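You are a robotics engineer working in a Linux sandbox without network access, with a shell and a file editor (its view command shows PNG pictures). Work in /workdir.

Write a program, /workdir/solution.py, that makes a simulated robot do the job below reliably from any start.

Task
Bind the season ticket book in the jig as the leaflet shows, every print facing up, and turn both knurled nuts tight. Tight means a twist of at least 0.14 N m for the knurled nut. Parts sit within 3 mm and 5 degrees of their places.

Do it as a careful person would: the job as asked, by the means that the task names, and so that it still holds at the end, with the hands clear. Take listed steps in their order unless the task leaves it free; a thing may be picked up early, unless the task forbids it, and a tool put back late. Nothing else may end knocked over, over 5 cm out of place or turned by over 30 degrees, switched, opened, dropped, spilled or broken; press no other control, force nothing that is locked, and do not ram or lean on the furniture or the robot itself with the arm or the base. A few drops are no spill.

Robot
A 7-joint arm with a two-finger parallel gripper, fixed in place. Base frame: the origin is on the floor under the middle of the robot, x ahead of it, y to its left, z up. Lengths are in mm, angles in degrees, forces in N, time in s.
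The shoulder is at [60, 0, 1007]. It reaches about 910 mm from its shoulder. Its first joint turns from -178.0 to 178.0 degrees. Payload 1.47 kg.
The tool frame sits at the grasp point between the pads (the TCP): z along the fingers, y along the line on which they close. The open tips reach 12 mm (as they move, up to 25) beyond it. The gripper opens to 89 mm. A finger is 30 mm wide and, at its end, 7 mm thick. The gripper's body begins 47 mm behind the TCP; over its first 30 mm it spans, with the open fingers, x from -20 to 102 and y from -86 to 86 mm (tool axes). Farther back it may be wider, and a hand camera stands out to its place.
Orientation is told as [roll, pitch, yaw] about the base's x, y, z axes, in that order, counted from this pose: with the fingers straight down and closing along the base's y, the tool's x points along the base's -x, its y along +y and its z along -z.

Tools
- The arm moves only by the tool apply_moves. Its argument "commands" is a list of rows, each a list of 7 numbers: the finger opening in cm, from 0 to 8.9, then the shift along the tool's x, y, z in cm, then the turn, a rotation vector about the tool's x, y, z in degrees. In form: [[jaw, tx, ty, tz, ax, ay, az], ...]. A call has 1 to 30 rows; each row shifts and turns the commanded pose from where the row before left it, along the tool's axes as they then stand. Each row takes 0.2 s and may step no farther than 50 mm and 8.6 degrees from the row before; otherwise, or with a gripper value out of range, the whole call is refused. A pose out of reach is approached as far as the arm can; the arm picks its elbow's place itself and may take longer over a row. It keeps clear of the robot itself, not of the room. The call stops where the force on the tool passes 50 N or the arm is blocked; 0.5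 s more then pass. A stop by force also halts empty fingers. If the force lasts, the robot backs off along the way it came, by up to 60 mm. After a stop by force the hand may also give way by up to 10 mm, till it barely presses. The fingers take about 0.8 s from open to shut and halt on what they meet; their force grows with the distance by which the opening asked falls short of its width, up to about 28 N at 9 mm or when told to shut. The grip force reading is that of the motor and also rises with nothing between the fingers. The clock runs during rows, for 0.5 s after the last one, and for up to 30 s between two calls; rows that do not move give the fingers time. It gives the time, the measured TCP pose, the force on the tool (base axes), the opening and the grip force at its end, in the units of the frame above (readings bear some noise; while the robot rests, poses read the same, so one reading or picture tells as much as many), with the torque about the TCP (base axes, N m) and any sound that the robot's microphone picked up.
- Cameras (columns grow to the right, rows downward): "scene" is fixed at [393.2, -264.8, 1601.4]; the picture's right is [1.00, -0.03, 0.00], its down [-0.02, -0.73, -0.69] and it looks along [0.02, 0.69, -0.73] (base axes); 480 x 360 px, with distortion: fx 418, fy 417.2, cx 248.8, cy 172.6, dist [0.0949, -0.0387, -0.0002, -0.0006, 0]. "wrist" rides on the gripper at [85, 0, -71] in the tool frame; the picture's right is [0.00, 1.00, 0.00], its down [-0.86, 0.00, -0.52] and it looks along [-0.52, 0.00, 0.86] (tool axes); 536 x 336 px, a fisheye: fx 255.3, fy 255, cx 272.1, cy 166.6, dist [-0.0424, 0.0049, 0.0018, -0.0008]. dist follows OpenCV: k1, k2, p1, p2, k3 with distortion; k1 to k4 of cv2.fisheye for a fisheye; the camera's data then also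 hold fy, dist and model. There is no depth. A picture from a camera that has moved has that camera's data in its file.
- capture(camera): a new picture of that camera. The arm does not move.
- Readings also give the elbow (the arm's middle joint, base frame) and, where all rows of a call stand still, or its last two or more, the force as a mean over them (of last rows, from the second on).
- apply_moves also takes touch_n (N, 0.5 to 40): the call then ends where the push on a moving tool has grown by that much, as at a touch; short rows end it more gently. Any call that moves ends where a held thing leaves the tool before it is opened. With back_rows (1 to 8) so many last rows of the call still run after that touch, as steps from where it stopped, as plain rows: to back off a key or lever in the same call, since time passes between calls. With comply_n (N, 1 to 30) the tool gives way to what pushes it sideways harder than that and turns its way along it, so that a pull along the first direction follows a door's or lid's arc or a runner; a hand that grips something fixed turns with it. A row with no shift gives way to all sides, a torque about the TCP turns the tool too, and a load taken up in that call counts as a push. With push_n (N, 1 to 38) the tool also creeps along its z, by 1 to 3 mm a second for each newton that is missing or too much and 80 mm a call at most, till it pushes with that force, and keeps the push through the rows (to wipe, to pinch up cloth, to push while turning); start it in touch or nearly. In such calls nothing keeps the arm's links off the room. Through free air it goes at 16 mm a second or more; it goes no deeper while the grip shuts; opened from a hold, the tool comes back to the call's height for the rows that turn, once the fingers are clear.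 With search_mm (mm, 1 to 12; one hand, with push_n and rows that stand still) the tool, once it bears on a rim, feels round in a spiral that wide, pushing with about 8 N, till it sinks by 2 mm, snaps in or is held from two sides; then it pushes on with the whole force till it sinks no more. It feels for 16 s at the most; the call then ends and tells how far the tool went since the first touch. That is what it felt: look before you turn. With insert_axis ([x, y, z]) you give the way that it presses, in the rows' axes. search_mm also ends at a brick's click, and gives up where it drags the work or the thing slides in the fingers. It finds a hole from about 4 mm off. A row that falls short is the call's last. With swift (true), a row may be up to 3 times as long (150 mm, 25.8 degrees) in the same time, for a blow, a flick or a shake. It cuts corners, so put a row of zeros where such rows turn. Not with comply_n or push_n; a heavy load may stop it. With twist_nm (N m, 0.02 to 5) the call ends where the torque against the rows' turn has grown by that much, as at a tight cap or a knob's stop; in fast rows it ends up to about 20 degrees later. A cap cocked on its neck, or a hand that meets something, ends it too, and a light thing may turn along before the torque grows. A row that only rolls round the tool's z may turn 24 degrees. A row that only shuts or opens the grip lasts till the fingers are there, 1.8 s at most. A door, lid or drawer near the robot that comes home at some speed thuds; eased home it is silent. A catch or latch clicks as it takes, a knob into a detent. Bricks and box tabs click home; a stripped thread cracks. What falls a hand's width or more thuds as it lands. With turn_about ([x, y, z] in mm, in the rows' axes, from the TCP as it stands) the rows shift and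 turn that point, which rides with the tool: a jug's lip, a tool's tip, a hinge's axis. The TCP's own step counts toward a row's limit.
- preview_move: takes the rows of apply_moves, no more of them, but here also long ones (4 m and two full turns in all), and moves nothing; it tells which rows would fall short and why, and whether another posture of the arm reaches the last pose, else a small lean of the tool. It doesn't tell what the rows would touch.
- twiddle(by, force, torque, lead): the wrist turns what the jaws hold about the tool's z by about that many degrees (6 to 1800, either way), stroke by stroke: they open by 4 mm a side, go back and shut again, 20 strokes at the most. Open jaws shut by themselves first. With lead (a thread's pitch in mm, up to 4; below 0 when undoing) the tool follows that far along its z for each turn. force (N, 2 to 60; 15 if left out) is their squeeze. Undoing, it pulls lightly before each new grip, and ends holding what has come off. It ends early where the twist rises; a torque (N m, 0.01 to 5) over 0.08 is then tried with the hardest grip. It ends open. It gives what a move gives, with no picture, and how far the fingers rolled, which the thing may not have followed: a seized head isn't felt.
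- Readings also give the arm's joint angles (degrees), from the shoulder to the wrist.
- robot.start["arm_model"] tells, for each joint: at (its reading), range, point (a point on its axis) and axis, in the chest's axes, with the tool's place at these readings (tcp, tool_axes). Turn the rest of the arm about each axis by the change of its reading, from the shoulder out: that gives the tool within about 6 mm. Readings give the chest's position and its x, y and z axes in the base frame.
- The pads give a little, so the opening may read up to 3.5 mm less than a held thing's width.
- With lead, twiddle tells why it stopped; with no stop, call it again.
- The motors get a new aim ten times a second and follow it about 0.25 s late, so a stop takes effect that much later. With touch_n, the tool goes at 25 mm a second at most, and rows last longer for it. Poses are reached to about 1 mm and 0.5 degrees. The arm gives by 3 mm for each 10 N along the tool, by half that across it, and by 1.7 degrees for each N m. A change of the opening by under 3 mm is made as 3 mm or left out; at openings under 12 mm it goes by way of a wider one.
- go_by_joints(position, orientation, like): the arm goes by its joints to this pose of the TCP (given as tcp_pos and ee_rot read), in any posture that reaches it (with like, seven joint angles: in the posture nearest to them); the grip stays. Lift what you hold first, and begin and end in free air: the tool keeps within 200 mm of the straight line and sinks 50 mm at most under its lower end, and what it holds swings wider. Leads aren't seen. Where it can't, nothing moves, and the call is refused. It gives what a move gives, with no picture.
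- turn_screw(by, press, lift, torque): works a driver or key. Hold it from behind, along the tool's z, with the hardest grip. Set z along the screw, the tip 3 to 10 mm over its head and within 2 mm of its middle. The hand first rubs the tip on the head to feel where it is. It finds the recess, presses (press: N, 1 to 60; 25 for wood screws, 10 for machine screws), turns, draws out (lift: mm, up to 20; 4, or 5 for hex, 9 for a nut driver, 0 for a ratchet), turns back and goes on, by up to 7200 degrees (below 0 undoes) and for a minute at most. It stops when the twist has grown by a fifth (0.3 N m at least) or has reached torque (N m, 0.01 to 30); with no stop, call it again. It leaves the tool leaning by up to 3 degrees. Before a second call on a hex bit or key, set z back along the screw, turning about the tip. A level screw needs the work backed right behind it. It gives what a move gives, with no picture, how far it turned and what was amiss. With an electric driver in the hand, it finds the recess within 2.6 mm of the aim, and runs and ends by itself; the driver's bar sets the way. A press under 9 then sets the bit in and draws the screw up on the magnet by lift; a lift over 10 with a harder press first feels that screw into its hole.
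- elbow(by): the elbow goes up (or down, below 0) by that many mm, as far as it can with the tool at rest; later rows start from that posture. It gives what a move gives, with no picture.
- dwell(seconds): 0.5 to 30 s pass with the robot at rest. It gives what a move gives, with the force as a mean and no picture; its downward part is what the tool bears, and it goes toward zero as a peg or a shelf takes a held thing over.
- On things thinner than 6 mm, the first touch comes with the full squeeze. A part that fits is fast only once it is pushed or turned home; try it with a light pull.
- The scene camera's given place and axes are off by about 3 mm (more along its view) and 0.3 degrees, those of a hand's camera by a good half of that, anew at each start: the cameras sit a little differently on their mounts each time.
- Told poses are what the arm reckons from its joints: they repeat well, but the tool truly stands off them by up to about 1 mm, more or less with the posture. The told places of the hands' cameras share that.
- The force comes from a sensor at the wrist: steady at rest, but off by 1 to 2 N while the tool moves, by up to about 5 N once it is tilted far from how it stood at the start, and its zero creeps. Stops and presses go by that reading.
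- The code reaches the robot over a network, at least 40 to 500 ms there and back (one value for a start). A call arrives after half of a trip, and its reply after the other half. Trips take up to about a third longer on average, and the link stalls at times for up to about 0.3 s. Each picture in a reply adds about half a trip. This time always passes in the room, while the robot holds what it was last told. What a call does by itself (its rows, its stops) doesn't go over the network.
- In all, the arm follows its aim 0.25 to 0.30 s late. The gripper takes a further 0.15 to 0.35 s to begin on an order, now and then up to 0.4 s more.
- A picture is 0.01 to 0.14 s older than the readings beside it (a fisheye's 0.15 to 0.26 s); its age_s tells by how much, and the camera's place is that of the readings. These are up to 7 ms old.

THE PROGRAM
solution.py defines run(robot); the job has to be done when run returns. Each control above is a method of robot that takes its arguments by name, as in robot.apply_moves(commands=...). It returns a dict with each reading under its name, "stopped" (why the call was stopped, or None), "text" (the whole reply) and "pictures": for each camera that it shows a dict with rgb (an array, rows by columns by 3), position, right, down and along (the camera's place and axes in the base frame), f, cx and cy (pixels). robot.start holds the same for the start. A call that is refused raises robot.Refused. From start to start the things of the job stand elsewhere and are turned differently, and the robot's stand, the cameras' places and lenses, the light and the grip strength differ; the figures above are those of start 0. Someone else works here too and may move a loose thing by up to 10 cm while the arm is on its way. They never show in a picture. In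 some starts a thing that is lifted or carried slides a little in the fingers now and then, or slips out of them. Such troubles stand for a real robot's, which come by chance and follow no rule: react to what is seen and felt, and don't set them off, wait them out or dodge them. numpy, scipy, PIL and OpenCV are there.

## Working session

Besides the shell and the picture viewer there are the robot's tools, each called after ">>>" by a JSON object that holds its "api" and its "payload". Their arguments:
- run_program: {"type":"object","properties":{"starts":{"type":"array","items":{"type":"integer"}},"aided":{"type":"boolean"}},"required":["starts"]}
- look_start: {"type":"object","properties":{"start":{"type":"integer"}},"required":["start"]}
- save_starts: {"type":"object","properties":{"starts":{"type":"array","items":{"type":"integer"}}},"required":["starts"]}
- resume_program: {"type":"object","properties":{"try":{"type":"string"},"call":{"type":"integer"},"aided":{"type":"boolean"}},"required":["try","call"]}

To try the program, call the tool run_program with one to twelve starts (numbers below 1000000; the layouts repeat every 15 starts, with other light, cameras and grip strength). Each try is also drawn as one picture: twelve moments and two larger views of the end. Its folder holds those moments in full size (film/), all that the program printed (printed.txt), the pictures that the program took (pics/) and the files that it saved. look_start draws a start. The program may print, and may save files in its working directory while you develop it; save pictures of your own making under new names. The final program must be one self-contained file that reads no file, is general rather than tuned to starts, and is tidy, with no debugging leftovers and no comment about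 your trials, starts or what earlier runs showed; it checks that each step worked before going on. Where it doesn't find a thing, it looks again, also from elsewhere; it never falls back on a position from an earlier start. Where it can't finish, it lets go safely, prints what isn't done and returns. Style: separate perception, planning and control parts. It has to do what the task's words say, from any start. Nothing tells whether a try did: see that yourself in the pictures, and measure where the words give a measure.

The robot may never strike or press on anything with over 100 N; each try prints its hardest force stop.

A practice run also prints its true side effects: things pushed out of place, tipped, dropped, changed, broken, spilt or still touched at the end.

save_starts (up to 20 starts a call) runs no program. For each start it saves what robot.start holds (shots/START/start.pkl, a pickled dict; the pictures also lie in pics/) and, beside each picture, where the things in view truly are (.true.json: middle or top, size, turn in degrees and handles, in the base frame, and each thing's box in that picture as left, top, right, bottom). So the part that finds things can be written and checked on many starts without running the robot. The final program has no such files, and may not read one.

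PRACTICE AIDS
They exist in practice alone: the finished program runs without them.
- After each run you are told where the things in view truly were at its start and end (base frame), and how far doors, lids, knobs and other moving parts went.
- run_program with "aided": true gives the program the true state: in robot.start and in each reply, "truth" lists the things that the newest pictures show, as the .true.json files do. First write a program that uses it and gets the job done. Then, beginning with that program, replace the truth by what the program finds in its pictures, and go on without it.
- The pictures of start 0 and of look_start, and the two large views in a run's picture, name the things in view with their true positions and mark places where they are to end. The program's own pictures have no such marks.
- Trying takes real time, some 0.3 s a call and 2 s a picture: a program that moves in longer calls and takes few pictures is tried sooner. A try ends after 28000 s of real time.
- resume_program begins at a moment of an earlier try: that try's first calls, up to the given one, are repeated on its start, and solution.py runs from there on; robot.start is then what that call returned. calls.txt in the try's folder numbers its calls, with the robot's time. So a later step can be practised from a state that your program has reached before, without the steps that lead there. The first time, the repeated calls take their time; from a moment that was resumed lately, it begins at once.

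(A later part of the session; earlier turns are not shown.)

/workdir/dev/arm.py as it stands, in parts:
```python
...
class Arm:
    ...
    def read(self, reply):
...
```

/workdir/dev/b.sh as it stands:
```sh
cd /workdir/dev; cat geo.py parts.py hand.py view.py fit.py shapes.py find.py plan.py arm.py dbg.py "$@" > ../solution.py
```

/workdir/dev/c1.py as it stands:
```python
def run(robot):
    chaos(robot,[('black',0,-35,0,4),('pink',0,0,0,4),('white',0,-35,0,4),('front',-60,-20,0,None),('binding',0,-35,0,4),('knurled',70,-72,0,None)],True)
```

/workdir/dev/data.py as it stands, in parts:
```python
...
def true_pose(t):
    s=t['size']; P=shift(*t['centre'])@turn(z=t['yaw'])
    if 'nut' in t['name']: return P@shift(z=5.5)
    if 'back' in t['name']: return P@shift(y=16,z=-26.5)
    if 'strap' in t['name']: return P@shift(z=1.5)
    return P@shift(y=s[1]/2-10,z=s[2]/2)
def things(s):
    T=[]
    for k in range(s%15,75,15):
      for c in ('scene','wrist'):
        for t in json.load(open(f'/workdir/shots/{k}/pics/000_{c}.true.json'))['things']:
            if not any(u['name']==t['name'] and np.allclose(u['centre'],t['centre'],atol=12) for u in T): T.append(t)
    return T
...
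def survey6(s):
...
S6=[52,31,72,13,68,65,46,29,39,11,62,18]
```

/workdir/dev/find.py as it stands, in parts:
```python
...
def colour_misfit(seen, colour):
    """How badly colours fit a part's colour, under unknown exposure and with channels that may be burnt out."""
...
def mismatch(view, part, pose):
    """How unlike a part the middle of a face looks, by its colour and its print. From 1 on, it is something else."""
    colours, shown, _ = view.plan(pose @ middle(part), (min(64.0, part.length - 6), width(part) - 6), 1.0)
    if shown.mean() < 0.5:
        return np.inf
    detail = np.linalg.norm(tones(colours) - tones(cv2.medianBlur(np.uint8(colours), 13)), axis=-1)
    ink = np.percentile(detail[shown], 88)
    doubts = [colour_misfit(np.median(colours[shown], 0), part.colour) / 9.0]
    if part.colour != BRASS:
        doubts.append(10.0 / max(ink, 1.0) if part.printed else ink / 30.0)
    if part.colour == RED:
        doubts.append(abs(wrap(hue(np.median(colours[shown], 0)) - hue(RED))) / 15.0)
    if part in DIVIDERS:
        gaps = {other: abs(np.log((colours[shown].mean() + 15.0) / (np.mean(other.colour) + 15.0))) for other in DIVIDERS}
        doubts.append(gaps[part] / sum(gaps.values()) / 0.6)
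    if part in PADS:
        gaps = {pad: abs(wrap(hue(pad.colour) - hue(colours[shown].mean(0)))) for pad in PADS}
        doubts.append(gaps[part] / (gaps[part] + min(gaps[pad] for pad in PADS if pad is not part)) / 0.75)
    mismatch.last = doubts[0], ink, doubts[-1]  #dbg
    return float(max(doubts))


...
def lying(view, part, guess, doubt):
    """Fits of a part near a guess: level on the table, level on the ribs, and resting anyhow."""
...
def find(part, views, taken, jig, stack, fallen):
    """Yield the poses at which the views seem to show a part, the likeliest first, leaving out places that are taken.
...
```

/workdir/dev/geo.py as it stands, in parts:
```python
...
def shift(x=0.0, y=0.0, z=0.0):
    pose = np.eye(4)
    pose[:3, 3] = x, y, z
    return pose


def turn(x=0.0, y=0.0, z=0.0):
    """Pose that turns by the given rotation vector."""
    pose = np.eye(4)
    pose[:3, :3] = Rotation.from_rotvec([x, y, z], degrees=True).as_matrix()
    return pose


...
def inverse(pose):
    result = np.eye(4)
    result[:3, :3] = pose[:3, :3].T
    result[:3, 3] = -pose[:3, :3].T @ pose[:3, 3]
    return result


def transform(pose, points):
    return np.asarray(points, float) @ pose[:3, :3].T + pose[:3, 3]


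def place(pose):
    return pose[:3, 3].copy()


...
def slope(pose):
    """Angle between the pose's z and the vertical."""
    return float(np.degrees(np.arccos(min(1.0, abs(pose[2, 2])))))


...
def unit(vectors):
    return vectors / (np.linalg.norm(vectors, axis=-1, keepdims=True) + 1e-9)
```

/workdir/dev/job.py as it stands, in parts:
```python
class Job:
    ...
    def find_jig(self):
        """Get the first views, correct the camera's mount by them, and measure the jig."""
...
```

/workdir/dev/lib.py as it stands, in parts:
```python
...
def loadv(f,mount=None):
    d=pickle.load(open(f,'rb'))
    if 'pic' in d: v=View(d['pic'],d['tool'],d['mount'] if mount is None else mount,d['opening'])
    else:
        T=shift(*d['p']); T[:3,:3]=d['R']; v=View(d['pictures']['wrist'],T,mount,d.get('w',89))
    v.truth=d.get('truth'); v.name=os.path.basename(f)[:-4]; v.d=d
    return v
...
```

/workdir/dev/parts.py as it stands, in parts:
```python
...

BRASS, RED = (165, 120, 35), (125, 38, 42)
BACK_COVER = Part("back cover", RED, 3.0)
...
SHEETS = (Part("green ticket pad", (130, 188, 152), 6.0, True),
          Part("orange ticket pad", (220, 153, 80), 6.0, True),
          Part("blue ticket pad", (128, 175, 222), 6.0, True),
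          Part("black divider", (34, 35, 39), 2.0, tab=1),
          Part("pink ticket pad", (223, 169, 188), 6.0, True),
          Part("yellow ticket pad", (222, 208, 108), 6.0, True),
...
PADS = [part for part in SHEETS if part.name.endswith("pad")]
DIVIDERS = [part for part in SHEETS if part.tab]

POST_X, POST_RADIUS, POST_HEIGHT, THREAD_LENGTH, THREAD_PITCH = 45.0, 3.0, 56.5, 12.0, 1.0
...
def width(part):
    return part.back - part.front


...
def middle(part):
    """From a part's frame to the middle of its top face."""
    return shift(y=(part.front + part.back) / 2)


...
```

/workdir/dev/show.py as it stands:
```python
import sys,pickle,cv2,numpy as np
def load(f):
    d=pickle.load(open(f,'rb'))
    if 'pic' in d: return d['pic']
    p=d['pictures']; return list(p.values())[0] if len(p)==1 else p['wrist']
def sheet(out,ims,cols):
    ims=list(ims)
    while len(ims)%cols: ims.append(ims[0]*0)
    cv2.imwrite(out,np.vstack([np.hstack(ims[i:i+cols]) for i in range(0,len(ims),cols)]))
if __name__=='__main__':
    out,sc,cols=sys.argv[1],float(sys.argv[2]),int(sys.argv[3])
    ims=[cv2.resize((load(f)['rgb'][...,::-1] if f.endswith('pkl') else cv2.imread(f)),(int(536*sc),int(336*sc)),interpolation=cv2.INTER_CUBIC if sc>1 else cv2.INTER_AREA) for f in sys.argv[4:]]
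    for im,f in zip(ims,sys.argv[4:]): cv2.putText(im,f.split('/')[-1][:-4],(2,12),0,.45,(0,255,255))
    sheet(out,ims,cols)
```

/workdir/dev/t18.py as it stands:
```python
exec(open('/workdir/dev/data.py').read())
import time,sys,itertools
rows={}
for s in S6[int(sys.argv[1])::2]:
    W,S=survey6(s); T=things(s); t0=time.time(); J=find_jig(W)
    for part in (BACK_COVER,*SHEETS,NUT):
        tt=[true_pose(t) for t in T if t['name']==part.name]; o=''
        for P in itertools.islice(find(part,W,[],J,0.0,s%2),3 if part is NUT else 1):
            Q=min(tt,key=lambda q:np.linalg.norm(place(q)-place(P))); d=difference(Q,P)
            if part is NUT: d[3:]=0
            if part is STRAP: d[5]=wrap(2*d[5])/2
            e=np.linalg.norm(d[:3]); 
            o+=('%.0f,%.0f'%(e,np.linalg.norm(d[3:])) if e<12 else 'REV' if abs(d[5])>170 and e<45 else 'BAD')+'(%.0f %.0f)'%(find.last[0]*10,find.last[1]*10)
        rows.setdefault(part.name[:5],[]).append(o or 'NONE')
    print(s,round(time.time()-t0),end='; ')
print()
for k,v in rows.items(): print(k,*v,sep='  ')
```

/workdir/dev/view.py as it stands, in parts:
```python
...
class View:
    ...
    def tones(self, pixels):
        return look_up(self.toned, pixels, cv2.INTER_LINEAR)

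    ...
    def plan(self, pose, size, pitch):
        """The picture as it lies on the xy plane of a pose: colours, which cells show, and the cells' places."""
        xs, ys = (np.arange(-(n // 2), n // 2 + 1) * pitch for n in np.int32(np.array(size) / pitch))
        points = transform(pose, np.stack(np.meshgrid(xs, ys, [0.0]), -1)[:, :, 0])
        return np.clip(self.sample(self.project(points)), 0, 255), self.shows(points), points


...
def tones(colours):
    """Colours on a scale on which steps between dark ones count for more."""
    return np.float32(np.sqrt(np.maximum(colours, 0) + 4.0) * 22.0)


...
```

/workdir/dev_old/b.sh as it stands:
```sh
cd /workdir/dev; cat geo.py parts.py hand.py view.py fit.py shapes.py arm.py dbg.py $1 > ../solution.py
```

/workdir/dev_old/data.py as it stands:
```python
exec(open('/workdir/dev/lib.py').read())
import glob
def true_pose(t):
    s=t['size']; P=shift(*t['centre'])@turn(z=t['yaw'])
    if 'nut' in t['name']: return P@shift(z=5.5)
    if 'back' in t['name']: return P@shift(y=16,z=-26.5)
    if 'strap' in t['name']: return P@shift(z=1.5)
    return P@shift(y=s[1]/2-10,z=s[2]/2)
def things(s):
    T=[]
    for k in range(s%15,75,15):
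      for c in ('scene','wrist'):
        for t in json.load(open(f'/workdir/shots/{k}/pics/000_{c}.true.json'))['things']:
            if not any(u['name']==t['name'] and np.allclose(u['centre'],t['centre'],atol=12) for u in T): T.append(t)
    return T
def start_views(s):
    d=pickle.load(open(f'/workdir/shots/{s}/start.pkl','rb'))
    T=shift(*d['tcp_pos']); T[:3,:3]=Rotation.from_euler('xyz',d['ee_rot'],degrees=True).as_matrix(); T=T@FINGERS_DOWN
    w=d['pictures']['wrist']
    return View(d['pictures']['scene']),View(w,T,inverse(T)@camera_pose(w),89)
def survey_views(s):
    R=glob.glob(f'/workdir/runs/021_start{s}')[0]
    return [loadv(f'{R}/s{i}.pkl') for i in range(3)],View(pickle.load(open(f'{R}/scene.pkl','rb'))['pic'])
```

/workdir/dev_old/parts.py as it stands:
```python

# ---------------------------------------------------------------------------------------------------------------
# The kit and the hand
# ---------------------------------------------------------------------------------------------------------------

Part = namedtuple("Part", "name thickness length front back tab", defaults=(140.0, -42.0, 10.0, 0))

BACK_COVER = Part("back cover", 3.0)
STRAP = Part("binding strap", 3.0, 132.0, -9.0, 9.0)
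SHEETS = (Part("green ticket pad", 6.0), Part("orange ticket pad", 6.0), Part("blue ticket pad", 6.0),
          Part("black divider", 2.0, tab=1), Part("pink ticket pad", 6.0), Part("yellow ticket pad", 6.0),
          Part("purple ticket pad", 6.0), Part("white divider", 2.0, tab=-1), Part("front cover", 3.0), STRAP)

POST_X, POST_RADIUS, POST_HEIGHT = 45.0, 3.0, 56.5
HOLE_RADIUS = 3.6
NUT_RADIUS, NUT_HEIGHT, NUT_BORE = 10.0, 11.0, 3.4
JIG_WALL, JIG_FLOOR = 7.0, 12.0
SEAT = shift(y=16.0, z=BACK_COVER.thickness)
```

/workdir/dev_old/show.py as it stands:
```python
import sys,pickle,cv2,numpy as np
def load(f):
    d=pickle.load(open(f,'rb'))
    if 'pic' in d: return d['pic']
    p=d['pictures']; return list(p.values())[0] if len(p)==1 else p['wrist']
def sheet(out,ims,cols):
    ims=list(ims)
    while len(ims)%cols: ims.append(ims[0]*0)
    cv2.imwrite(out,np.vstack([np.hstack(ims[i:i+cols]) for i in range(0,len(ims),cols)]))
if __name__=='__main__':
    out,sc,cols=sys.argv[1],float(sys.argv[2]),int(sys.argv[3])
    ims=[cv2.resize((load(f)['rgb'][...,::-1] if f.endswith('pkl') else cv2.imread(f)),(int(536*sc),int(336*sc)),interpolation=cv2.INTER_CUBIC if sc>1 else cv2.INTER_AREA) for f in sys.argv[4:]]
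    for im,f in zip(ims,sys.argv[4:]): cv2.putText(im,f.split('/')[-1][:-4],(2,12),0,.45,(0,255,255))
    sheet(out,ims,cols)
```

```bash
cd /workdir; cat runs/033_start11/log.txt | sed -e 's/ J \[[^]]*\]//' | cut -c1-150 | head -50; ls runs/033_start11 | head -32 | tr '\n' ' '; python3 dev/show.py v/a.png 1 3 runs/033_start11/00[789]_* runs/033_start11/01[0-9]_* runs/033_start11/02[01]_*
```

```text
[15 p7 32s] jig [359.53 431.56 753.93] -45.26 0.64
[15 p7 32s] STEP find the jig None
[15 p7 32s] back cover lead [217.17 557.46 759.08] -45.44 0.8 [0.79 0.68 1.32]
[17 p8 39s]   measure [-0.24  0.16  0.31 -0.68  1.1   0.05] 0.8 1.44 mis 0.13
[20 p8 46s]   grip z 807.9 F [0.4, 0.4, 0.4] w 5.9 
[23 p9 50s]   held [-0.6  -0.29 -2.72 -1.    0.33  0.14] 0.89 moved 0.13
[25 p9 54s]   cover at [ 0.23  0.69 -1.17  0.07  0.23  0.01] z 805.4 F [0.0, -0.3, 1.5] w 5.9 
[28 p10 58s]   seated [ 0.71  0.29 -1.02  0.63 -0.8  -0.14] 0.94
[32 p10 68s]   bed 0.1 z 780.3 F [-1.1, -2.2, 6.3] w 0.0 
[32 p10 68s] STEP lay the back cover into the jig None
[32 p10 68s] green ticket pad lead [504.4  245.08 760.6 ] -59.32 0.06 [1.06 0.92 1.74]
[34 p11 74s]   measure [ 1.88 -0.66  0.5  -0.39 -0.06 -0.07] 0.82 1.65 mis 0.36
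[40 p11 83s]   grip z 772.3 F [0.4, 0.1, 0.3] w 51.9 
[43 p12 88s]   held [-0.07 -0.49  0.14  0.17  0.09 -0.34] 0.87 moved 0.0
[43 p12 88s]   posts [-0.05  0.21 -0.09  0.   -0.   -0.1 ] 0.8
[48 p12 97s]   lower: room 0.49 below tips 50.39 z 778.1 F [0.0, -0.1, 1.1] w 51.9 row 16: touch
[53 p12 109s]   bed -0.3 z 786.0 F [-1.3, -2.3, 6.1] w 0.0 
[53 p12 109s] STEP put on the green ticket pad None
[53 p12 109s] orange ticket pad lead [ 34.4  618.45 761.71] -45.33 0.21 [0.61 0.98 1.73]
[55 p13 116s]   measure [ 1.24  0.19 -0.29 -0.14 -0.12  0.03] 0.96 1.79 mis 0.15
[61 p13 125s]   grip z 772.2 F [0.0, 0.0, 0.2] w 51.9 
[64 p14 130s]   held [ 0.32  0.01 -0.08 -0.06  0.07  0.14] 0.8 moved -0.02
[64 p14 130s]   posts [ 0.2  -0.03 -0.1   0.    0.    0.03] 0.8
[69 p14 139s]   lower: room 0.79 below tips 44.04 z 784.4 F [0.1, 0.0, 0.2] w 51.9 row 14: touch
[74 p14 150s]   bed -0.11 z 792.1 F [-1.1, -1.4, 6.9] w 0.0 
[74 p14 150s] STEP put on the orange ticket pad None
[74 p14 150s] blue ticket pad lead [666.03 142.49 760.35] -59.29 0.3 [0.94 0.96 1.76]
[76 p15 157s]   measure [ 1.21 -0.51  0.98 -0.16  0.3  -0.16] 0.78 1.49 mis 1.51
[88 p21 176s]    TRUTH orange ticket pad [ 0.01  2.05 13.  ] yaw 0.26 tilt 0
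[100 p27 198s]    TRUTH orange ticket pad [ 0.01  2.05 13.  ] yaw 0.26 tilt 0
[100 p27 198s] blue ticket pad lead [666.14 142.51 760.18] -59.31 0.27 [0.69 0.96 1.75]
[102 p28 210s]   measure [ 1.   -0.71  1.19 -0.01  0.14 -0.15] 0.69 1.4 mis 2.18
[102 p28 210s] TROUBLE the blue ticket pad was not found within reach z 817.6 F [-0.4, 0.1, 0.4] w 64.0 
[116 p34 233s]    TRUTH orange ticket pad [ 0.01  2.05 13.  ] yaw 0.26 tilt 0
[128 p40 254s]    TRUTH orange ticket pad [ 0.01  2.05 13.  ] yaw 0.26 tilt 0
[140 p46 276s]    TRUTH orange ticket pad [ 0.01  2.05 13.  ] yaw 0.26 tilt 0
[140 p46 276s] blue ticket pad lead [666.12 142.61 759.36] -59.49 0.26 [0.66 0.96 1.74]
[142 p47 287s]   measure [ 1.36 -0.66  1.91 -0.31  0.17  0.04] 0.8 1.51 mis 1.89
[142 p47 287s] TROUBLE the blue ticket pad was not found within reach z 815.8 F [-0.2, 0.4, 0.3] w 64.0 
[156 p53 310s]    TRUTH orange ticket pad [ 0.01  2.05 13.  ] yaw 0.26 tilt 0
[156 p53 310s] blue ticket pad lead [666.45 142.22 760.48] -59.35 0.1 [0.8  0.9  1.68]
[158 p54 322s]   measure [ 0.93 -0.5   0.64 -0.13 -0.03 -0.12] 0.8 1.52 mis 1.21
[170 p60 341s]    TRUTH orange ticket pad [ 0.01  2.05 13.  ] yaw 0.26 tilt 0
[182 p66 363s]    TRUTH orange ticket pad [ 0.01  2.05 13.  ] yaw 0.26 tilt 0
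[182 p66 363s] TROUBLE the blue ticket pad was not found within reach z 1043.2 F [-1.2, 0.7, 0.2] w 88.9 
[196 p72 387s]    TRUTH orange ticket pad [ 0.01  2.05 13.  ] yaw 0.26 tilt 0
[208 p78 409s]    TRUTH orange ticket pad [ 0.01  2.05 13.  ] yaw 0.26 tilt 0
[220 p84 431s]    TRUTH orange ticket pad [ 0.01  2.05 13.  ] yaw 0.26 tilt 0
[220 p84 431s] TROUBLE the blue ticket pad was not found within reach z 1045.2 F [-0.9, 0.7, 0.3] w 88.9 
[220 p84 431s] STEP put on the blue ticket pad the blue ticket pad was not found within reach
001_survey.pkl 002_survey.pkl 003_survey.pkl 004_survey.pkl 005_survey.pkl 006_survey.pkl 007_jig.pkl 008_back.pkl 009_back.pkl 010_jig.pkl 011_green.pkl 012_green.pkl 013_orange.pkl 014_orange.pkl 015_blue.pkl 016_survey.pkl 017_survey.pkl 018_survey.pkl 019_survey.pkl 020_survey.pkl 021_survey.pkl 022_survey.pkl 023_survey.pkl 024_survey.pkl 025_survey.pkl 026_survey.pkl 027_survey.pkl 028_blue.pkl 029_survey.pkl 030_survey.pkl 031_survey.pkl 032_survey.pkl 
```

View /workdir/v/a.png

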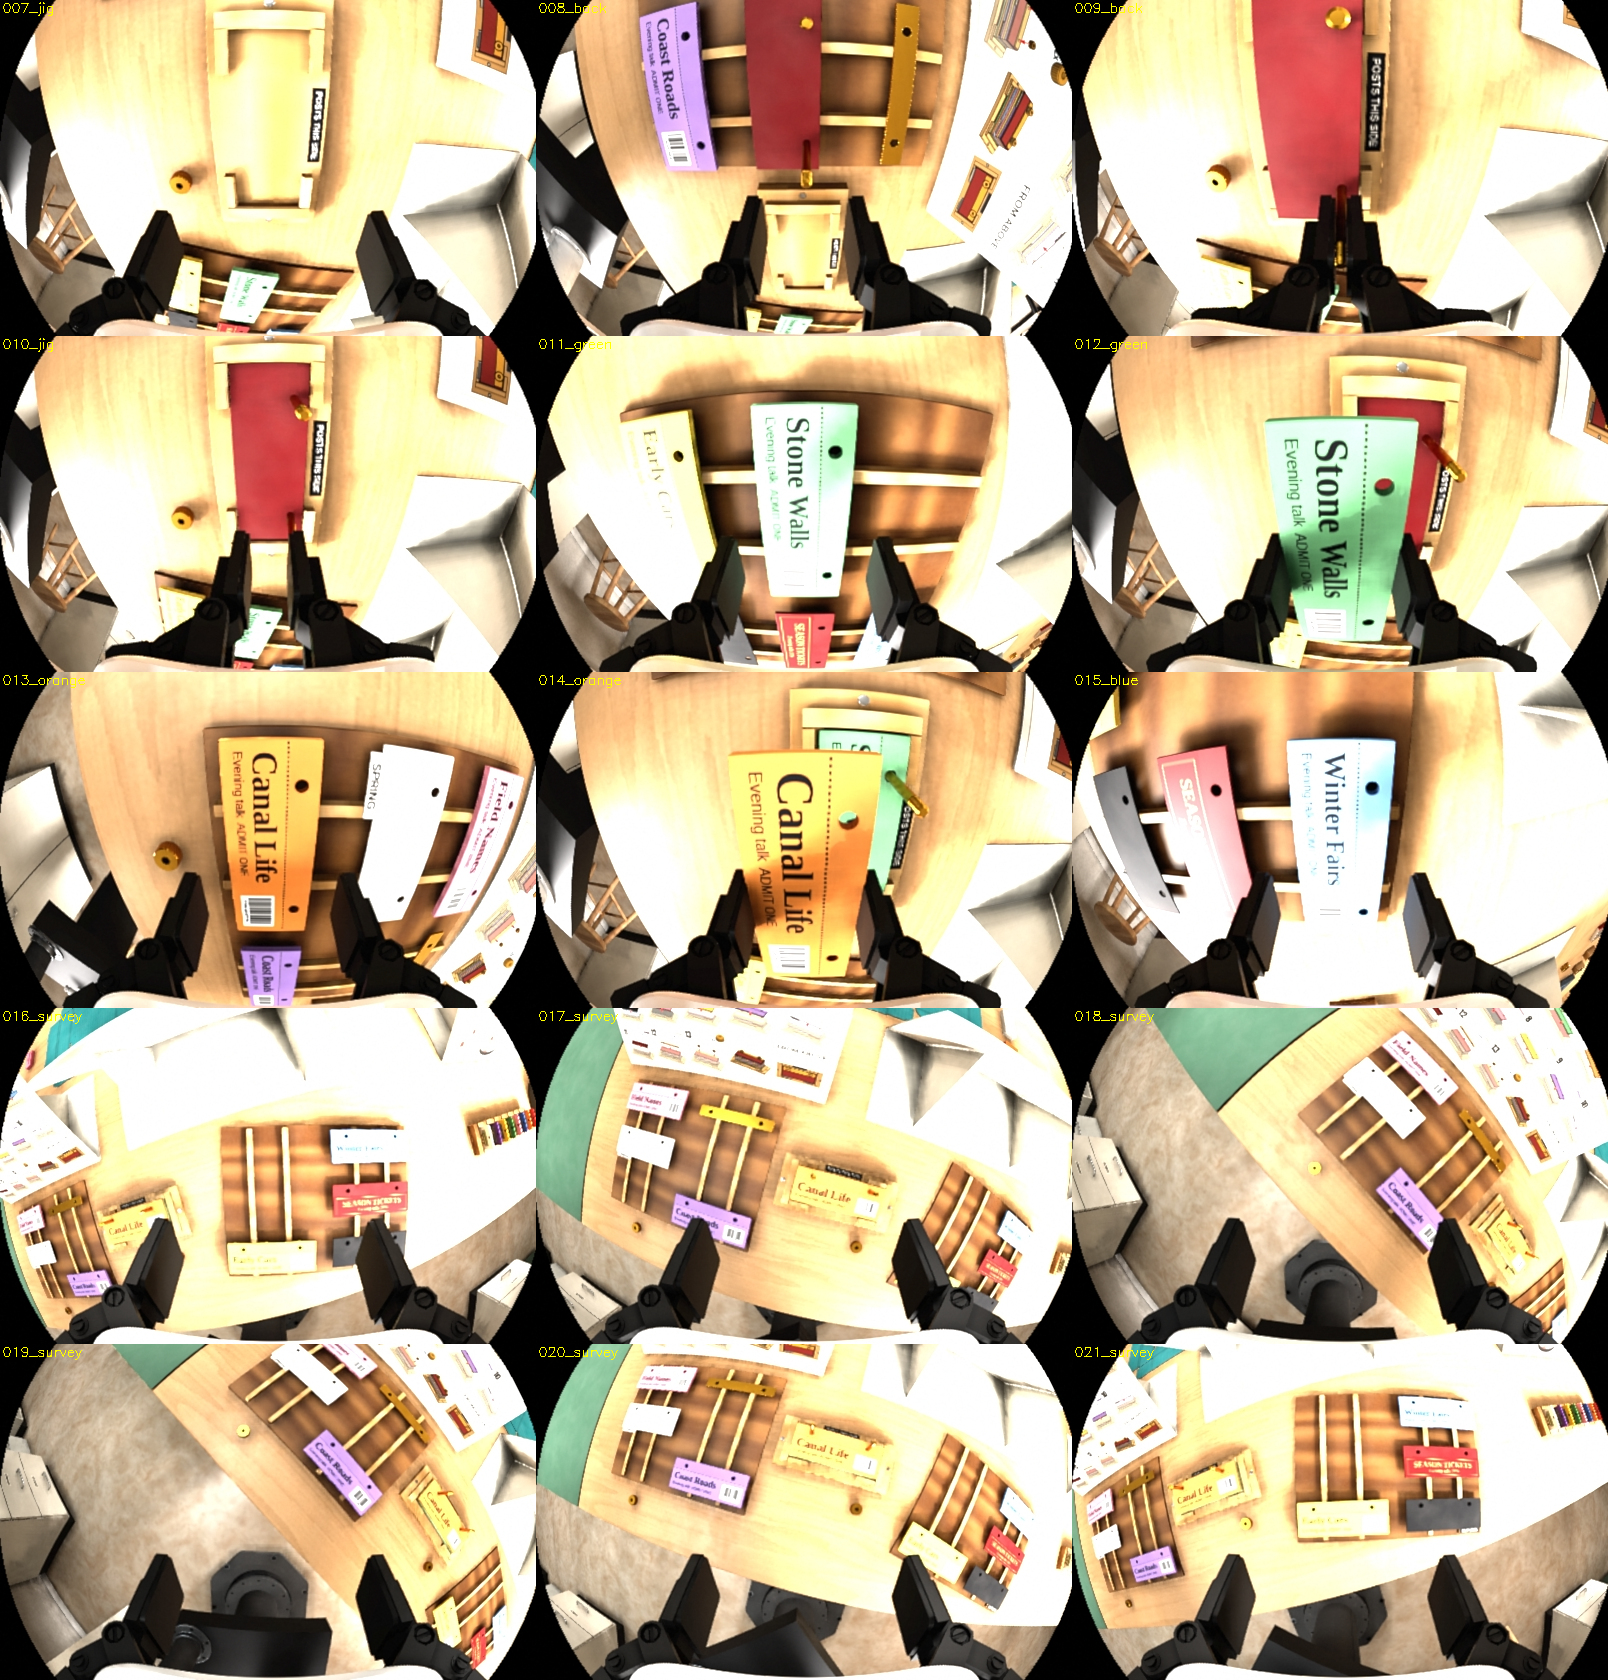

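```bash
cd /workdir; cat > dev/t32.py <<'E'
exec(open('/workdir/dev/data.py').read())
def say(*a): pass
sat=[]
for s in range(75):
    im=pickle.load(open(f'/workdir/shots/{s}/start.pkl','rb'))['pictures']['wrist']['rgb'][20:230,100:440]
    sat.append((round(float((im.min(-1)>245).mean()),2),round(float((im.max(-1)>250).mean()),2),int(np.median(im)),s))
print(sorted(sat)[::-1][:14]); print(sorted(sat,key=lambda t:t[2])[:8])
def inks(v,part,P):
    c,sh,_=v.plan(P@middle(part),(min(64.0,part.length-6),width(part)-6),1.0)
    if sh.mean()<.5: return None
    d=np.linalg.norm(tones(c)-tones(cv2.medianBlur(np.uint8(c),13)),axis=-1)
    return [*np.percentile(d[sh],[88,93,97]),colour_misfit(np.median(c[sh],0),part.colour)/9,mismatch(v,part,P)]
R={}
for s in S6:
    W,S=survey6(s); T=things(s)
    for part in (BACK_COVER,*SHEETS[:-1]):
        if s==62 and part.tab==-1: continue
        P=[true_pose(t) for t in T if t['name']==part.name][0]
        for v in W:
            if unit(place(v.pose)-place(P))[2]>.6 and (r:=inks(v,part,P)): R.setdefault((part.name[:5],s==11),[]).append(r)
for k in sorted(R):
    r=np.array(R[k]); print(k,len(r),*[np.percentile(r[:,i],[0,10,50,90,100]).round(1) for i in range(3)],np.percentile(r[:,3],[50,100]),np.percentile(r[:,4],[50,100]))
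for f in sorted(glob.glob('/workdir/runs/033_start11/*_blue.pkl')):
    v=loadv(f); P=shift(666.5,142,761)@turn(z=-59.3); P=max(lying(v,SHEETS[2],P,4),key=lambda f:f.score).pose; print(v.name,np.array(inks(v,SHEETS[2],P)),mismatch.last)
E
python3 dev/t32.py
```

```text
[(0.37, 0.69, 253, 11), (0.03, 0.11, 187, 39), (0.02, 0.14, 167, 3), (0.02, 0.03, 160, 70), (0.01, 0.07, 146, 25), (0.01, 0.04, 133, 73), (0.01, 0.02, 137, 42), (0.01, 0.02, 108, 27), (0.01, 0.01, 131, 24), (0.0, 0.04, 178, 29), (0.0, 0.04, 164, 62), (0.0, 0.03, 138, 67), (0.0, 0.02, 153, 4), (0.0, 0.02, 148, 10)]
[(0.0, 0.0, 80, 52), (0.0, 0.0, 87, 72), (0.0, 0.0, 90, 65), (0.0, 0.0, 91, 60), (0.0, 0.0, 93, 31), (0.0, 0.0, 95, 13), (0.0, 0.0, 95, 61), (0.0, 0.0, 96, 68)]
('back ', False) 45 [ 4.4  4.8  7.2 11.1 24.3] [ 5.   5.7  9.2 20.6 47.2] [ 5.9  6.7 12.1 40.3 80.7] [0.03 0.17] [0.24 0.81]
('back ', True) 5 [ 4.5  4.5  5.2 11.5 15.7] [ 5.2  5.2  7.7 27.7 37.1] [ 6.1  6.5 14.7 71.  81.4] [0.04 0.06] [0.17 0.52]
('black', False) 38 [ 4.1  5.5  8.3 12.1 15.2] [ 4.7  6.3  9.7 14.1 17.1] [ 5.7  7.8 11.9 17.2 20.1] [0.13 0.39] [0.34 0.51]
('black', True) 3 [4.1 4.2 4.6 4.7 4.8] [4.8 4.9 5.3 5.6 5.6] [6.2 6.3 6.9 7.  7. ] [0.33 0.35] [0.9  0.92]
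('blue ', False) 44 [21.6 26.5 39.4 48.7 53. ] [30.3 36.5 56.3 70.3 80.3] [ 44.1  53.   73.9  99.3 121. ] [0.05 0.25] [0.25 0.46]
('blue ', True) 4 [ 1.2  1.7  3.5 12.8 16.5] [ 2.   3.9 10.4 26.1 31.9] [10.2 14.3 30.9 58.3 67.2] [0.15 0.15] [3.   8.44]
('front', False) 44 [26.6 39.5 58.9 79.3 93.3] [ 33.3  47.   69.1  93.9 108.1] [ 41.2  57.6  82.3 113.9 128.3] [0.15 0.39] [0.38 0.72]
('front', True) 4 [37.3 40.7 57.5 71.9 74.4] [45.3 49.  67.7 84.7 87.7] [ 56.   60.9  83.2 101.  104. ] [0.29 0.48] [0.56 0.82]
('green', False) 52 [13.2 32.  41.3 52.4 54.1] [17.7 42.7 54.5 69.3 81.7] [ 28.4  54.5  76.7 101.9 124.4] [0.07 0.19] [0.25 0.76]
('green', True) 4 [ 9.3 12.6 20.5 27.9 31. ] [19.8 24.6 36.5 49.7 54.9] [48.2 54.5 72.3 89.9 96.2] [0.14 0.14] [0.49 1.08]
('orang', False) 40 [19.4 27.5 43.  55.2 64. ] [25.4 34.  53.5 72.  91.1] [ 34.2  44.8  72.5 100.8 130.9] [0.01 0.1 ] [0.25 0.52]
('orang', True) 4 [30.  31.  38.  42.5 42.5] [39.6 40.7 50.4 59.7 60.6] [58.5 59.3 78.7 98.  98.8] [0.04 0.05] [0.84 0.97]
('pink ', False) 40 [22.8 28.5 37.5 47.4 53.5] [31.  37.9 52.1 64.2 73.8] [ 45.7  55.1  70.   93.5 112.1] [0.02 0.11] [0.31 0.57]
('pink ', True) 4 [17.6 21.5 30.7 33.3 34.4] [36.2 38.8 51.  58.8 59.5] [64.2 66.4 81.2 93.7 95.1] [0.05 0.05] [0.33 0.57]
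('purpl', False) 38 [23.4 32.9 43.2 52.7 60. ] [28.6 41.8 57.5 70.4 78.6] [ 36.1  54.1  75.1  94.4 114.3] [0.02 0.11] [0.24 0.43]
('purpl', True) 4 [32.1 36.4 48.4 52.9 53.9] [44.9 51.5 69.2 72.7 73.2] [ 62.6  69.8  91.9 100.9 102.5] [0.04 0.05] [0.26 0.35]
('white', False) 40 [1.2 1.8 2.1 3.4 4.1] [1.2 2.1 2.6 4.2 5.5] [ 2.   2.9  3.7  6.1 11. ] [0.01 0.08] [0.11 0.3 ]
('white', True) 4 [1.1 1.1 1.2 1.2 1.2] [1.2 1.2 1.2 1.2 1.2] [1.2 1.2 1.2 1.2 1.2] [0.01 0.01] [0.12 0.12]
('yello', False) 35 [10.8 22.6 32.5 40.5 55. ] [22.6 35.7 51.2 67.  84.7] [ 46.2  57.2  79.9 106.8 135.5] [0.05 0.27] [0.33 0.93]
('yello', True) 2 [ 9.4  9.6 10.5 11.3 11.5] [14.2 14.4 15.  15.6 15.7] [23.2 23.9 26.5 29.  29.7] [0.1  0.14] [0.97 1.06]
015_blue [ 6.63 21.54 99.61  0.15  1.51] (np.float64(0.14771628120606498), np.float32(6.63084), np.float64(0.4026933761844842))
028_blue [ 4.52 16.77 88.24  0.15  2.21] (np.float64(0.1479818760173646), np.float32(4.5162106), np.float64(0.29526609618301336))
047_blue [ 5.32 19.28 83.56  0.15  1.88] (np.float64(0.14794621922567347), np.float32(5.3179274), np.float64(0.2892540116405414))
054_blue [ 8.04 23.29 95.01  0.15  1.24] (np.float64(0.14768295616873556), np.float32(8.039132), np.float64(0.32183249805695585))
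```

```bash
cd /workdir/dev; python3 - <<'E'
s=open('find.py').read()
a=s.index("    ink = np.percentile"); b=s.index("    if part.colour == RED")
s=s[:a]+'''    doubts = [colour_misfit(np.median(colours[shown], 0), part.colour) / 9.0]
    if part.printed:
        doubts.append(12.0 / max(np.percentile(detail[shown], 97), 1.0))
    elif part.colour != BRASS:
        doubts.append(np.percentile(detail[shown], 88) / 30.0)
    if part.colour == BLACK:
        doubts.append(np.median(colours[shown]) / np.percentile(view.image, 80) / 0.8)
'''+s[b:]
a=s.index("    if part in DIVIDERS"); b=s.index("    if part in PADS")
s=s[:a]+s[b:]
s=s.replace("    mismatch.last = doubts[0], ink, doubts[-1]  #dbg\n","    mismatch.last = np.array(doubts)  #dbg\n")
open('find.py','w').write(s)
s=open('parts.py').read()
s=s.replace("DIVIDERS = [part for part in SHEETS if part.tab]\n","").replace("BRASS, RED = (165, 120, 35), (125, 38, 42)","BRASS, RED, BLACK = (165, 120, 35), (125, 38, 42), (34, 35, 39)").replace('"black divider", (34, 35, 39)','"black divider", BLACK')
open('parts.py','w').write(s)
E
cat > t33.py <<'E'
exec(open('/workdir/dev/data.py').read())
def say(*a): pass
B,Wh=SHEETS[3],SHEETS[7]
out={B:[],Wh:[]}
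for s in S6:
    W,S=survey6(s); T=things(s)
    for part in (B,Wh):
        if s==62 and part is Wh: continue
        P=[true_pose(t) for t in T if t['name']==part.name][0]
        for v in W:
            if np.isfinite(mismatch(v,B,P)): out[part].append(mismatch.last[-1])
for p in out: print(p.name,np.percentile(out[p],[0,5,50,95,100]))
for part,tag in((B,'black'),(Wh,'white')):
    r=[]
    for f in sorted(glob.glob(f'/workdir/runs/03[0]*/*_{tag}.pkl')+glob.glob(f'/workdir/runs/02[6-9]*/*_{tag}.pkl')):
        v=loadv(f); P=v.tool@shift(z=60); c,sh,_=v.plan(P@shift(x=30),(20,20),1.0); r.append(np.median(c)/np.percentile(v.image,80)/.8)
    print(tag,np.array(r))
v=loadv('/workdir/runs/033_start11/015_blue.pkl'); print(mismatch(v,B,shift(514,51,757)@turn(z=-59)@inverse(middle(B))),mismatch.last)
E
python3 t33.py; cd ..;(python3 dev/t18.py 0 > v/t0.txt &  python3 dev/t18.py 1 > v/t1.txt; wait); cat v/t0.txt v/t1.txt | grep -v -e '^green' -e '^purpl'
```

```text
black divider [0.06 0.07 0.19 0.42 0.51]
white divider [1.25 1.25 1.7  2.12 2.35]
black [0.28 0.25 0.24 0.32 0.24 0.26 0.36 0.29 0.3  0.41 0.29 0.3  0.31 0.26 0.25]
white [1.48 1.45 1.44 1.43 1.32 1.47 1.43 1.48 1.47 1.44 1.48 1.38 1.4  1.38 1.4  1.39 1.43]
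0.9236837029457092 [0.78 0.12 0.92]
52 45; 72 45; 68 45; 46 43; 39 83; 62 50; 
back   2,0(10 9)  5,6(10 8)  1,1(8 8)  2,1(8 8)  2,1(7 7)  5,9(7 9)
orang  2,0(9 9)  3,0(8 10)  4,0(10 10)  2,1(7 9)  2,0(8 10)  2,0(7 10)
blue   3,1(12 9)  3,1(12 9)  2,0(12 10)  2,0(12 10)  2,1(12 9)  2,0(13 10)
black  2,1(7 10)  3,1(9 9)  1,0(7 8)  2,1(9 9)  2,1(9 9)  2,0(10 8)
pink   1,0(12 10)  3,0(9 9)  2,0(13 9)  2,0(12 10)  2,0(12 9)  2,0(11 9)
yello  2,1(9 9)  2,0(11 9)  1,0(11 9)  2,0(9 10)  2,1(7 9)  1,0(9 10)
white  1,0(13 10)  2,0(11 9)  3,0(13 10)  3,0(13 10)  1,0(13 10)  NONE
front  BAD(8 7)  BAD(8 9)  2,0(6 8)  1,0(5 8)  BAD(6 9)  2,0(8 9)
bindi  1,0(10 9)  3,0(10 9)  2,0(12 9)  2,0(10 9)  1,0(8 10)  2,0(10 10)
knurl  1,0(11 7)1,0(11 6)BAD(8 6)  3,0(12 10)4,0(10 9)BAD(8 5)  2,0(11 8)BAD(10 8)BAD(8 7)  2,0(12 10)BAD(12 8)BAD(8 5)  1,0(11 9)1,0(11 8)BAD(8 8)  0,0(12 10)2,0(11 9)BAD(8 9)
31 87; 13 83; 65 78; 29 77; 11 82; 18 43; 
back   2,1(8 9)  1,1(10 9)  2,1(8 9)  1,1(10 9)  1,2(8 7)  2,0(10 9)
orang  2,0(8 9)  2,0(8 9)  2,0(9 9)  0,1(8 10)  BAD(5 8)  1,0(9 10)
blue   2,1(13 9)  2,0(12 9)  2,0(12 9)  1,1(12 9)  1,1(10 10)  2,0(12 10)
black  2,0(6 9)  1,1(6 9)  3,0(9 9)  0,1(9 9)  2,1(5 9)  1,0(8 9)
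pink   2,0(11 9)  1,0(11 9)  3,0(12 9)  1,1(12 9)  1,0(12 9)  2,0(12 9)
yello  2,0(7 10)  0,0(9 10)  2,0(11 9)  1,0(10 10)  BAD(7 10)  1,0(9 10)
white  2,0(12 10)  1,0(12 10)  2,1(13 10)  2,0(12 10)  2,0(12 10)  1,0(13 10)
front  2,0(6 8)  BAD(8 8)  3,0(7 9)  BAD(9 8)  BAD(7 9)  BAD(8 7)
bindi  3,0(10 9)  1,0(8 9)  3,1(10 9)  1,0(9 9)  2,0(8 9)  2,0(9 9)
knurl  2,0(12 8)2,0(10 9)BAD(8 6)  1,0(11 10)1,0(10 6)BAD(8 6)  3,0(12 10)3,0(11 9)BAD(8 8)  1,0(13 10)1,0(13 10)BAD(8 8)  2,0(12 9)3,0(11 9)BAD(7 6)  2,0(12 10)2,0(12 10)BAD(8 9)
```

```bash
cd /workdir; cat > dev/t31.py <<'E'
exec(open('/workdir/dev/data.py').read())
for s,part in((11,SHEETS[1]),(11,SHEETS[5]),(52,SHEETS[8]),(18,SHEETS[8])):
  W,S=survey6(s); T=things(s); J=find_jig(W)
  print(s,part.name)
  for Q in islice(find(part,W,[],J,0.0,s%2),3):
      print(transform(inverse(J),place(Q@middle(part))),round(slope(Q)),np.array(find.last),[t['name'] for t in T if np.linalg.norm((t['centre']-place(Q@middle(part)))[:2])<25])
      for v in W:
          if np.isfinite(mismatch(v,part,Q)): print('      ',v.name,mismatch.last,np.median(v.plan(Q@middle(part),(64,46),1.0)[0].reshape(-1,3),0))
E
python3 dev/t31.py
```

```text
11 orange ticket pad
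[-229.32  110.09    9.17] 16 [0.53 0.76 1.16] []
       001_survey [0.07 0.24 0.12] [163.99 117.77  72.09]
       002_survey [0.06 0.21 0.06] [226.31 159.86 100.6 ]
       003_survey [0.07 0.3  0.07] [221.1  160.52 101.88]
       004_survey [0.11 0.29 0.03] [234.   174.81 113.82]
       005_survey [0.09 0.2  0.08] [202.74 149.    95.71]
       006_survey [0.1  0.24 0.08] [207.85 153.37 100.26]
[-362.36  -96.02    8.54] 0 [0.5  0.96 1.7 ] ['orange ticket pad']
       002_survey [0.05 0.19 0.99] [254.86 229.1  113.62]
       003_survey [0.04 0.12 0.82] [254.91 216.43 110.22]
       004_survey [0.04 0.13 0.88] [254.84 220.35 110.34]
       005_survey [0.03 0.19 0.5 ] [254.62 203.21 100.16]
       006_survey [0.03 0.29 0.52] [254.53 205.59 101.21]
11 yellow ticket pad
[-363.48  -96.38    7.74] 0 [0.66 0.98 1.7 ] ['orange ticket pad']
       002_survey [0.02 0.19 0.34] [254.84 229.08 113.49]
       003_survey [0.04 0.13 0.51] [254.89 216.49 110.36]
       004_survey [0.04 0.12 0.45] [254.79 220.48 110.02]
       005_survey [0.13 0.19 0.83] [254.55 203.44  99.99]
       006_survey [0.12 0.3  0.81] [254.49 205.56 101.18]
[ 213.08 -116.48    7.2 ] 1 [0.64 0.9  1.68] ['yellow ticket pad']
       001_survey [0.05 0.36 0.24] [254.99 254.98 165.71]
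       006_survey [0.13 0.51 0.24] [255.   255.   210.47]
[ 241.67 -124.2     8.22] 0 [0.41 0.66 1.19] []
       001_survey [0.07 0.25 0.24] [255.   254.99 173.12]
       006_survey [0.15 0.61 0.24] [255.   255.   219.66]
52 front cover
[ 35.16 -91.78 -10.36] 0 [0.77 0.72 1.37] ['back cover']
       002_survey [0.05 1.48 0.1 ] [85.51 23.33 24.38]
       005_survey [0.04 1.62 0.11] [90.46 25.06 26.02]
[389.69 -80.09   5.25] 0 [0.61 0.83 1.46] ['front cover']
       001_survey [0.13 0.13 0.26] [78.85 18.85 16.9 ]
       002_survey [0.31 0.14 0.4 ] [69.48 14.03  9.83]
       004_survey [0.33 0.16 0.46] [67.74 16.3   9.37]
       005_survey [0.3  0.13 0.37] [72.04 14.38 10.53]
       006_survey [0.15 0.11 0.28] [85.56 20.03 17.44]
[391.35 -46.77   5.74] 0 [0.3  0.65 1.29] []
       001_survey [0.17 0.19 0.43] [64.94 18.47 14.48]
       002_survey [0.3  0.21 0.39] [53.93 11.23  8.03]
       004_survey [0.36 0.27 0.67] [53.8  14.54  7.82]
       005_survey [0.3  0.18 0.57] [59.   15.21  9.29]
       006_survey [0.19 0.21 0.54] [69.25 21.01 15.07]
18 front cover
[26.48 76.21 -9.78] 0 [0.75 0.65 1.28] ['back cover']
       001_survey [0.03 1.64 0.16] [113.23  30.78  30.75]
       002_survey [0.03 1.87 0.17] [112.35  31.69  31.41]
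       003_survey [0.05 0.47 0.18] [114.56  29.93  29.41]
       004_survey [0.08 1.49 0.17] [101.79  24.37  24.14]
       005_survey [0.05 1.7  0.16] [118.24  31.05  30.86]
       006_survey [0.05 1.72 0.18] [115.36  30.81  30.21]
[398.68 -62.29   5.49] 0 [0.68 0.83 1.48] ['front cover']
       001_survey [0.1  0.16 0.54] [154.28  60.52  49.  ]
       002_survey [0.16 0.26 0.67] [155.29  68.95  54.38]
       004_survey [0.15 0.26 0.68] [144.55  56.03  40.56]
       005_survey [0.11 0.21 0.56] [156.76  59.2   46.42]
       006_survey [0.12 0.15 0.55] [161.54  59.89  47.02]
[27.01 74.32 -9.72] 1 [0.68 0.59 1.2 ] ['back cover']
       001_survey [0.03 0.85 0.17] [113.14  30.96  30.72]
       002_survey [0.03 1.91 0.15] [112.3   31.26  31.37]
       003_survey [0.05 0.75 0.16] [114.44  29.49  29.28]
       004_survey [0.09 1.74 0.16] [101.76  24.14  24.13]
       005_survey [0.05 1.64 0.16] [118.15  30.74  30.75]
       006_survey [0.05 1.53 0.17] [115.19  30.59  30.17]
```

```bash
cd /workdir; sh dev/b.sh job.py chaos.py c1.py; python3 -c "import solution"
```

```text
(no output)
```

>>> {"api": "run_program", "payload": {"starts": [11], "aided": true}}

```text
start 11: the program ran to its end; ended at 958 s after 378 calls; force stops 0; side effects: none; picture: runs/034_start11/film.png
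truly, at the start (base frame, mm): back cover middle [217.0, 558.0, 785.0], turned -45.0 degrees; green ticket pad middle [505.0, 243.0, 758.0], turned -59.0 degrees; orange ticket pad middle [36.0, 618.0, 758.0], turned -45.0 degrees; blue ticket pad middle [667.0, 141.0, 758.0], turned -59.0 degrees; black divider middle [514.0, 51.0, 756.0], turned -59.0 degrees; pink ticket pad middle [159.0, 740.0, 758.0], turned -45.0 degrees; yellow ticket pad middle [430.0, 199.0, 758.0], turned -59.0 degrees; purple ticket pad middle [155.0, 497.0, 758.0], turned -45.0 degrees; white divider middle [95.0, 677.0, 756.0], turned -45.0 degrees; front cover middle [592.0, 97.0, 756.0], turned -59.0 degrees; binding strap middle [279.0, 619.0, 756.0], turned -45.0 degrees; knurled nut middle [-9.0, 558.0, 745.0], turned 20.0 degrees; knurled nut middle [344.0, 337.0, 745.0], turned -82.0 degrees; ribbed board middle [548.0, 170.0, 747.0], turned -59.0 degrees; white slide middle [823.0, -88.0, 771.0], turned -45.0 degrees
truly, at the end (base frame, mm): back cover middle [360.0, 432.0, 782.0], turned -45.0 degrees; green ticket pad middle [361.0, 432.0, 759.0], turned -45.0 degrees; orange ticket pad middle [360.0, 432.0, 765.0], turned -44.0 degrees; blue ticket pad middle [361.0, 432.0, 771.0], turned -45.0 degrees; black divider middle [311.0, 391.0, 750.0], turned -42.0 degrees; pink ticket pad middle [159.0, 740.0, 758.0], turned -45.0 degrees; yellow ticket pad middle [430.0, 199.0, 758.0], turned -59.0 degrees; purple ticket pad middle [155.0, 497.0, 758.0], turned -45.0 degrees; white divider middle [95.0, 677.0, 756.0], turned -45.0 degrees; front cover middle [592.0, 97.0, 756.0], turned -59.0 degrees; binding strap middle [279.0, 619.0, 756.0], turned -45.0 degrees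; knurled nut middle [-9.0, 558.0, 745.0], turned 20.0 degrees; knurled nut middle [329.0, 322.0, 745.0], turned -86.0 degrees; ribbed board middle [157.0, 619.0, 747.0], turned -45.0 degrees; ribbed board middle [548.0, 170.0, 747.0], turned -59.0 degrees; box leaflet middle [680.0, 432.0, 873.0], turned 135.0 degrees
truly, parts that move: teal box right side turns from 90 (shut) to 0 (open) degrees: 0 at the start, 0 to 0 on the way, 0 at the end; teal box right back ear turns from 90 (shut) to 0 (open) degrees: 0 at the start, 0 to 0 on the way, 0 at the end; teal box right lid wing turns from 90 (shut) to 0 (open) degrees: 0 at the start, 0 to 0 on the way, 0 at the end
[115 p17 260s] TROUBLE dropped
[203 p46 487s] TROUBLE the black divider does not come clear
[291 p75 726s] TROUBLE the black divider does not come clear
[375 p104 953s] TROUBLE the black divider does not come clear
FAILED put on the black divider the black divider does not come clear
```

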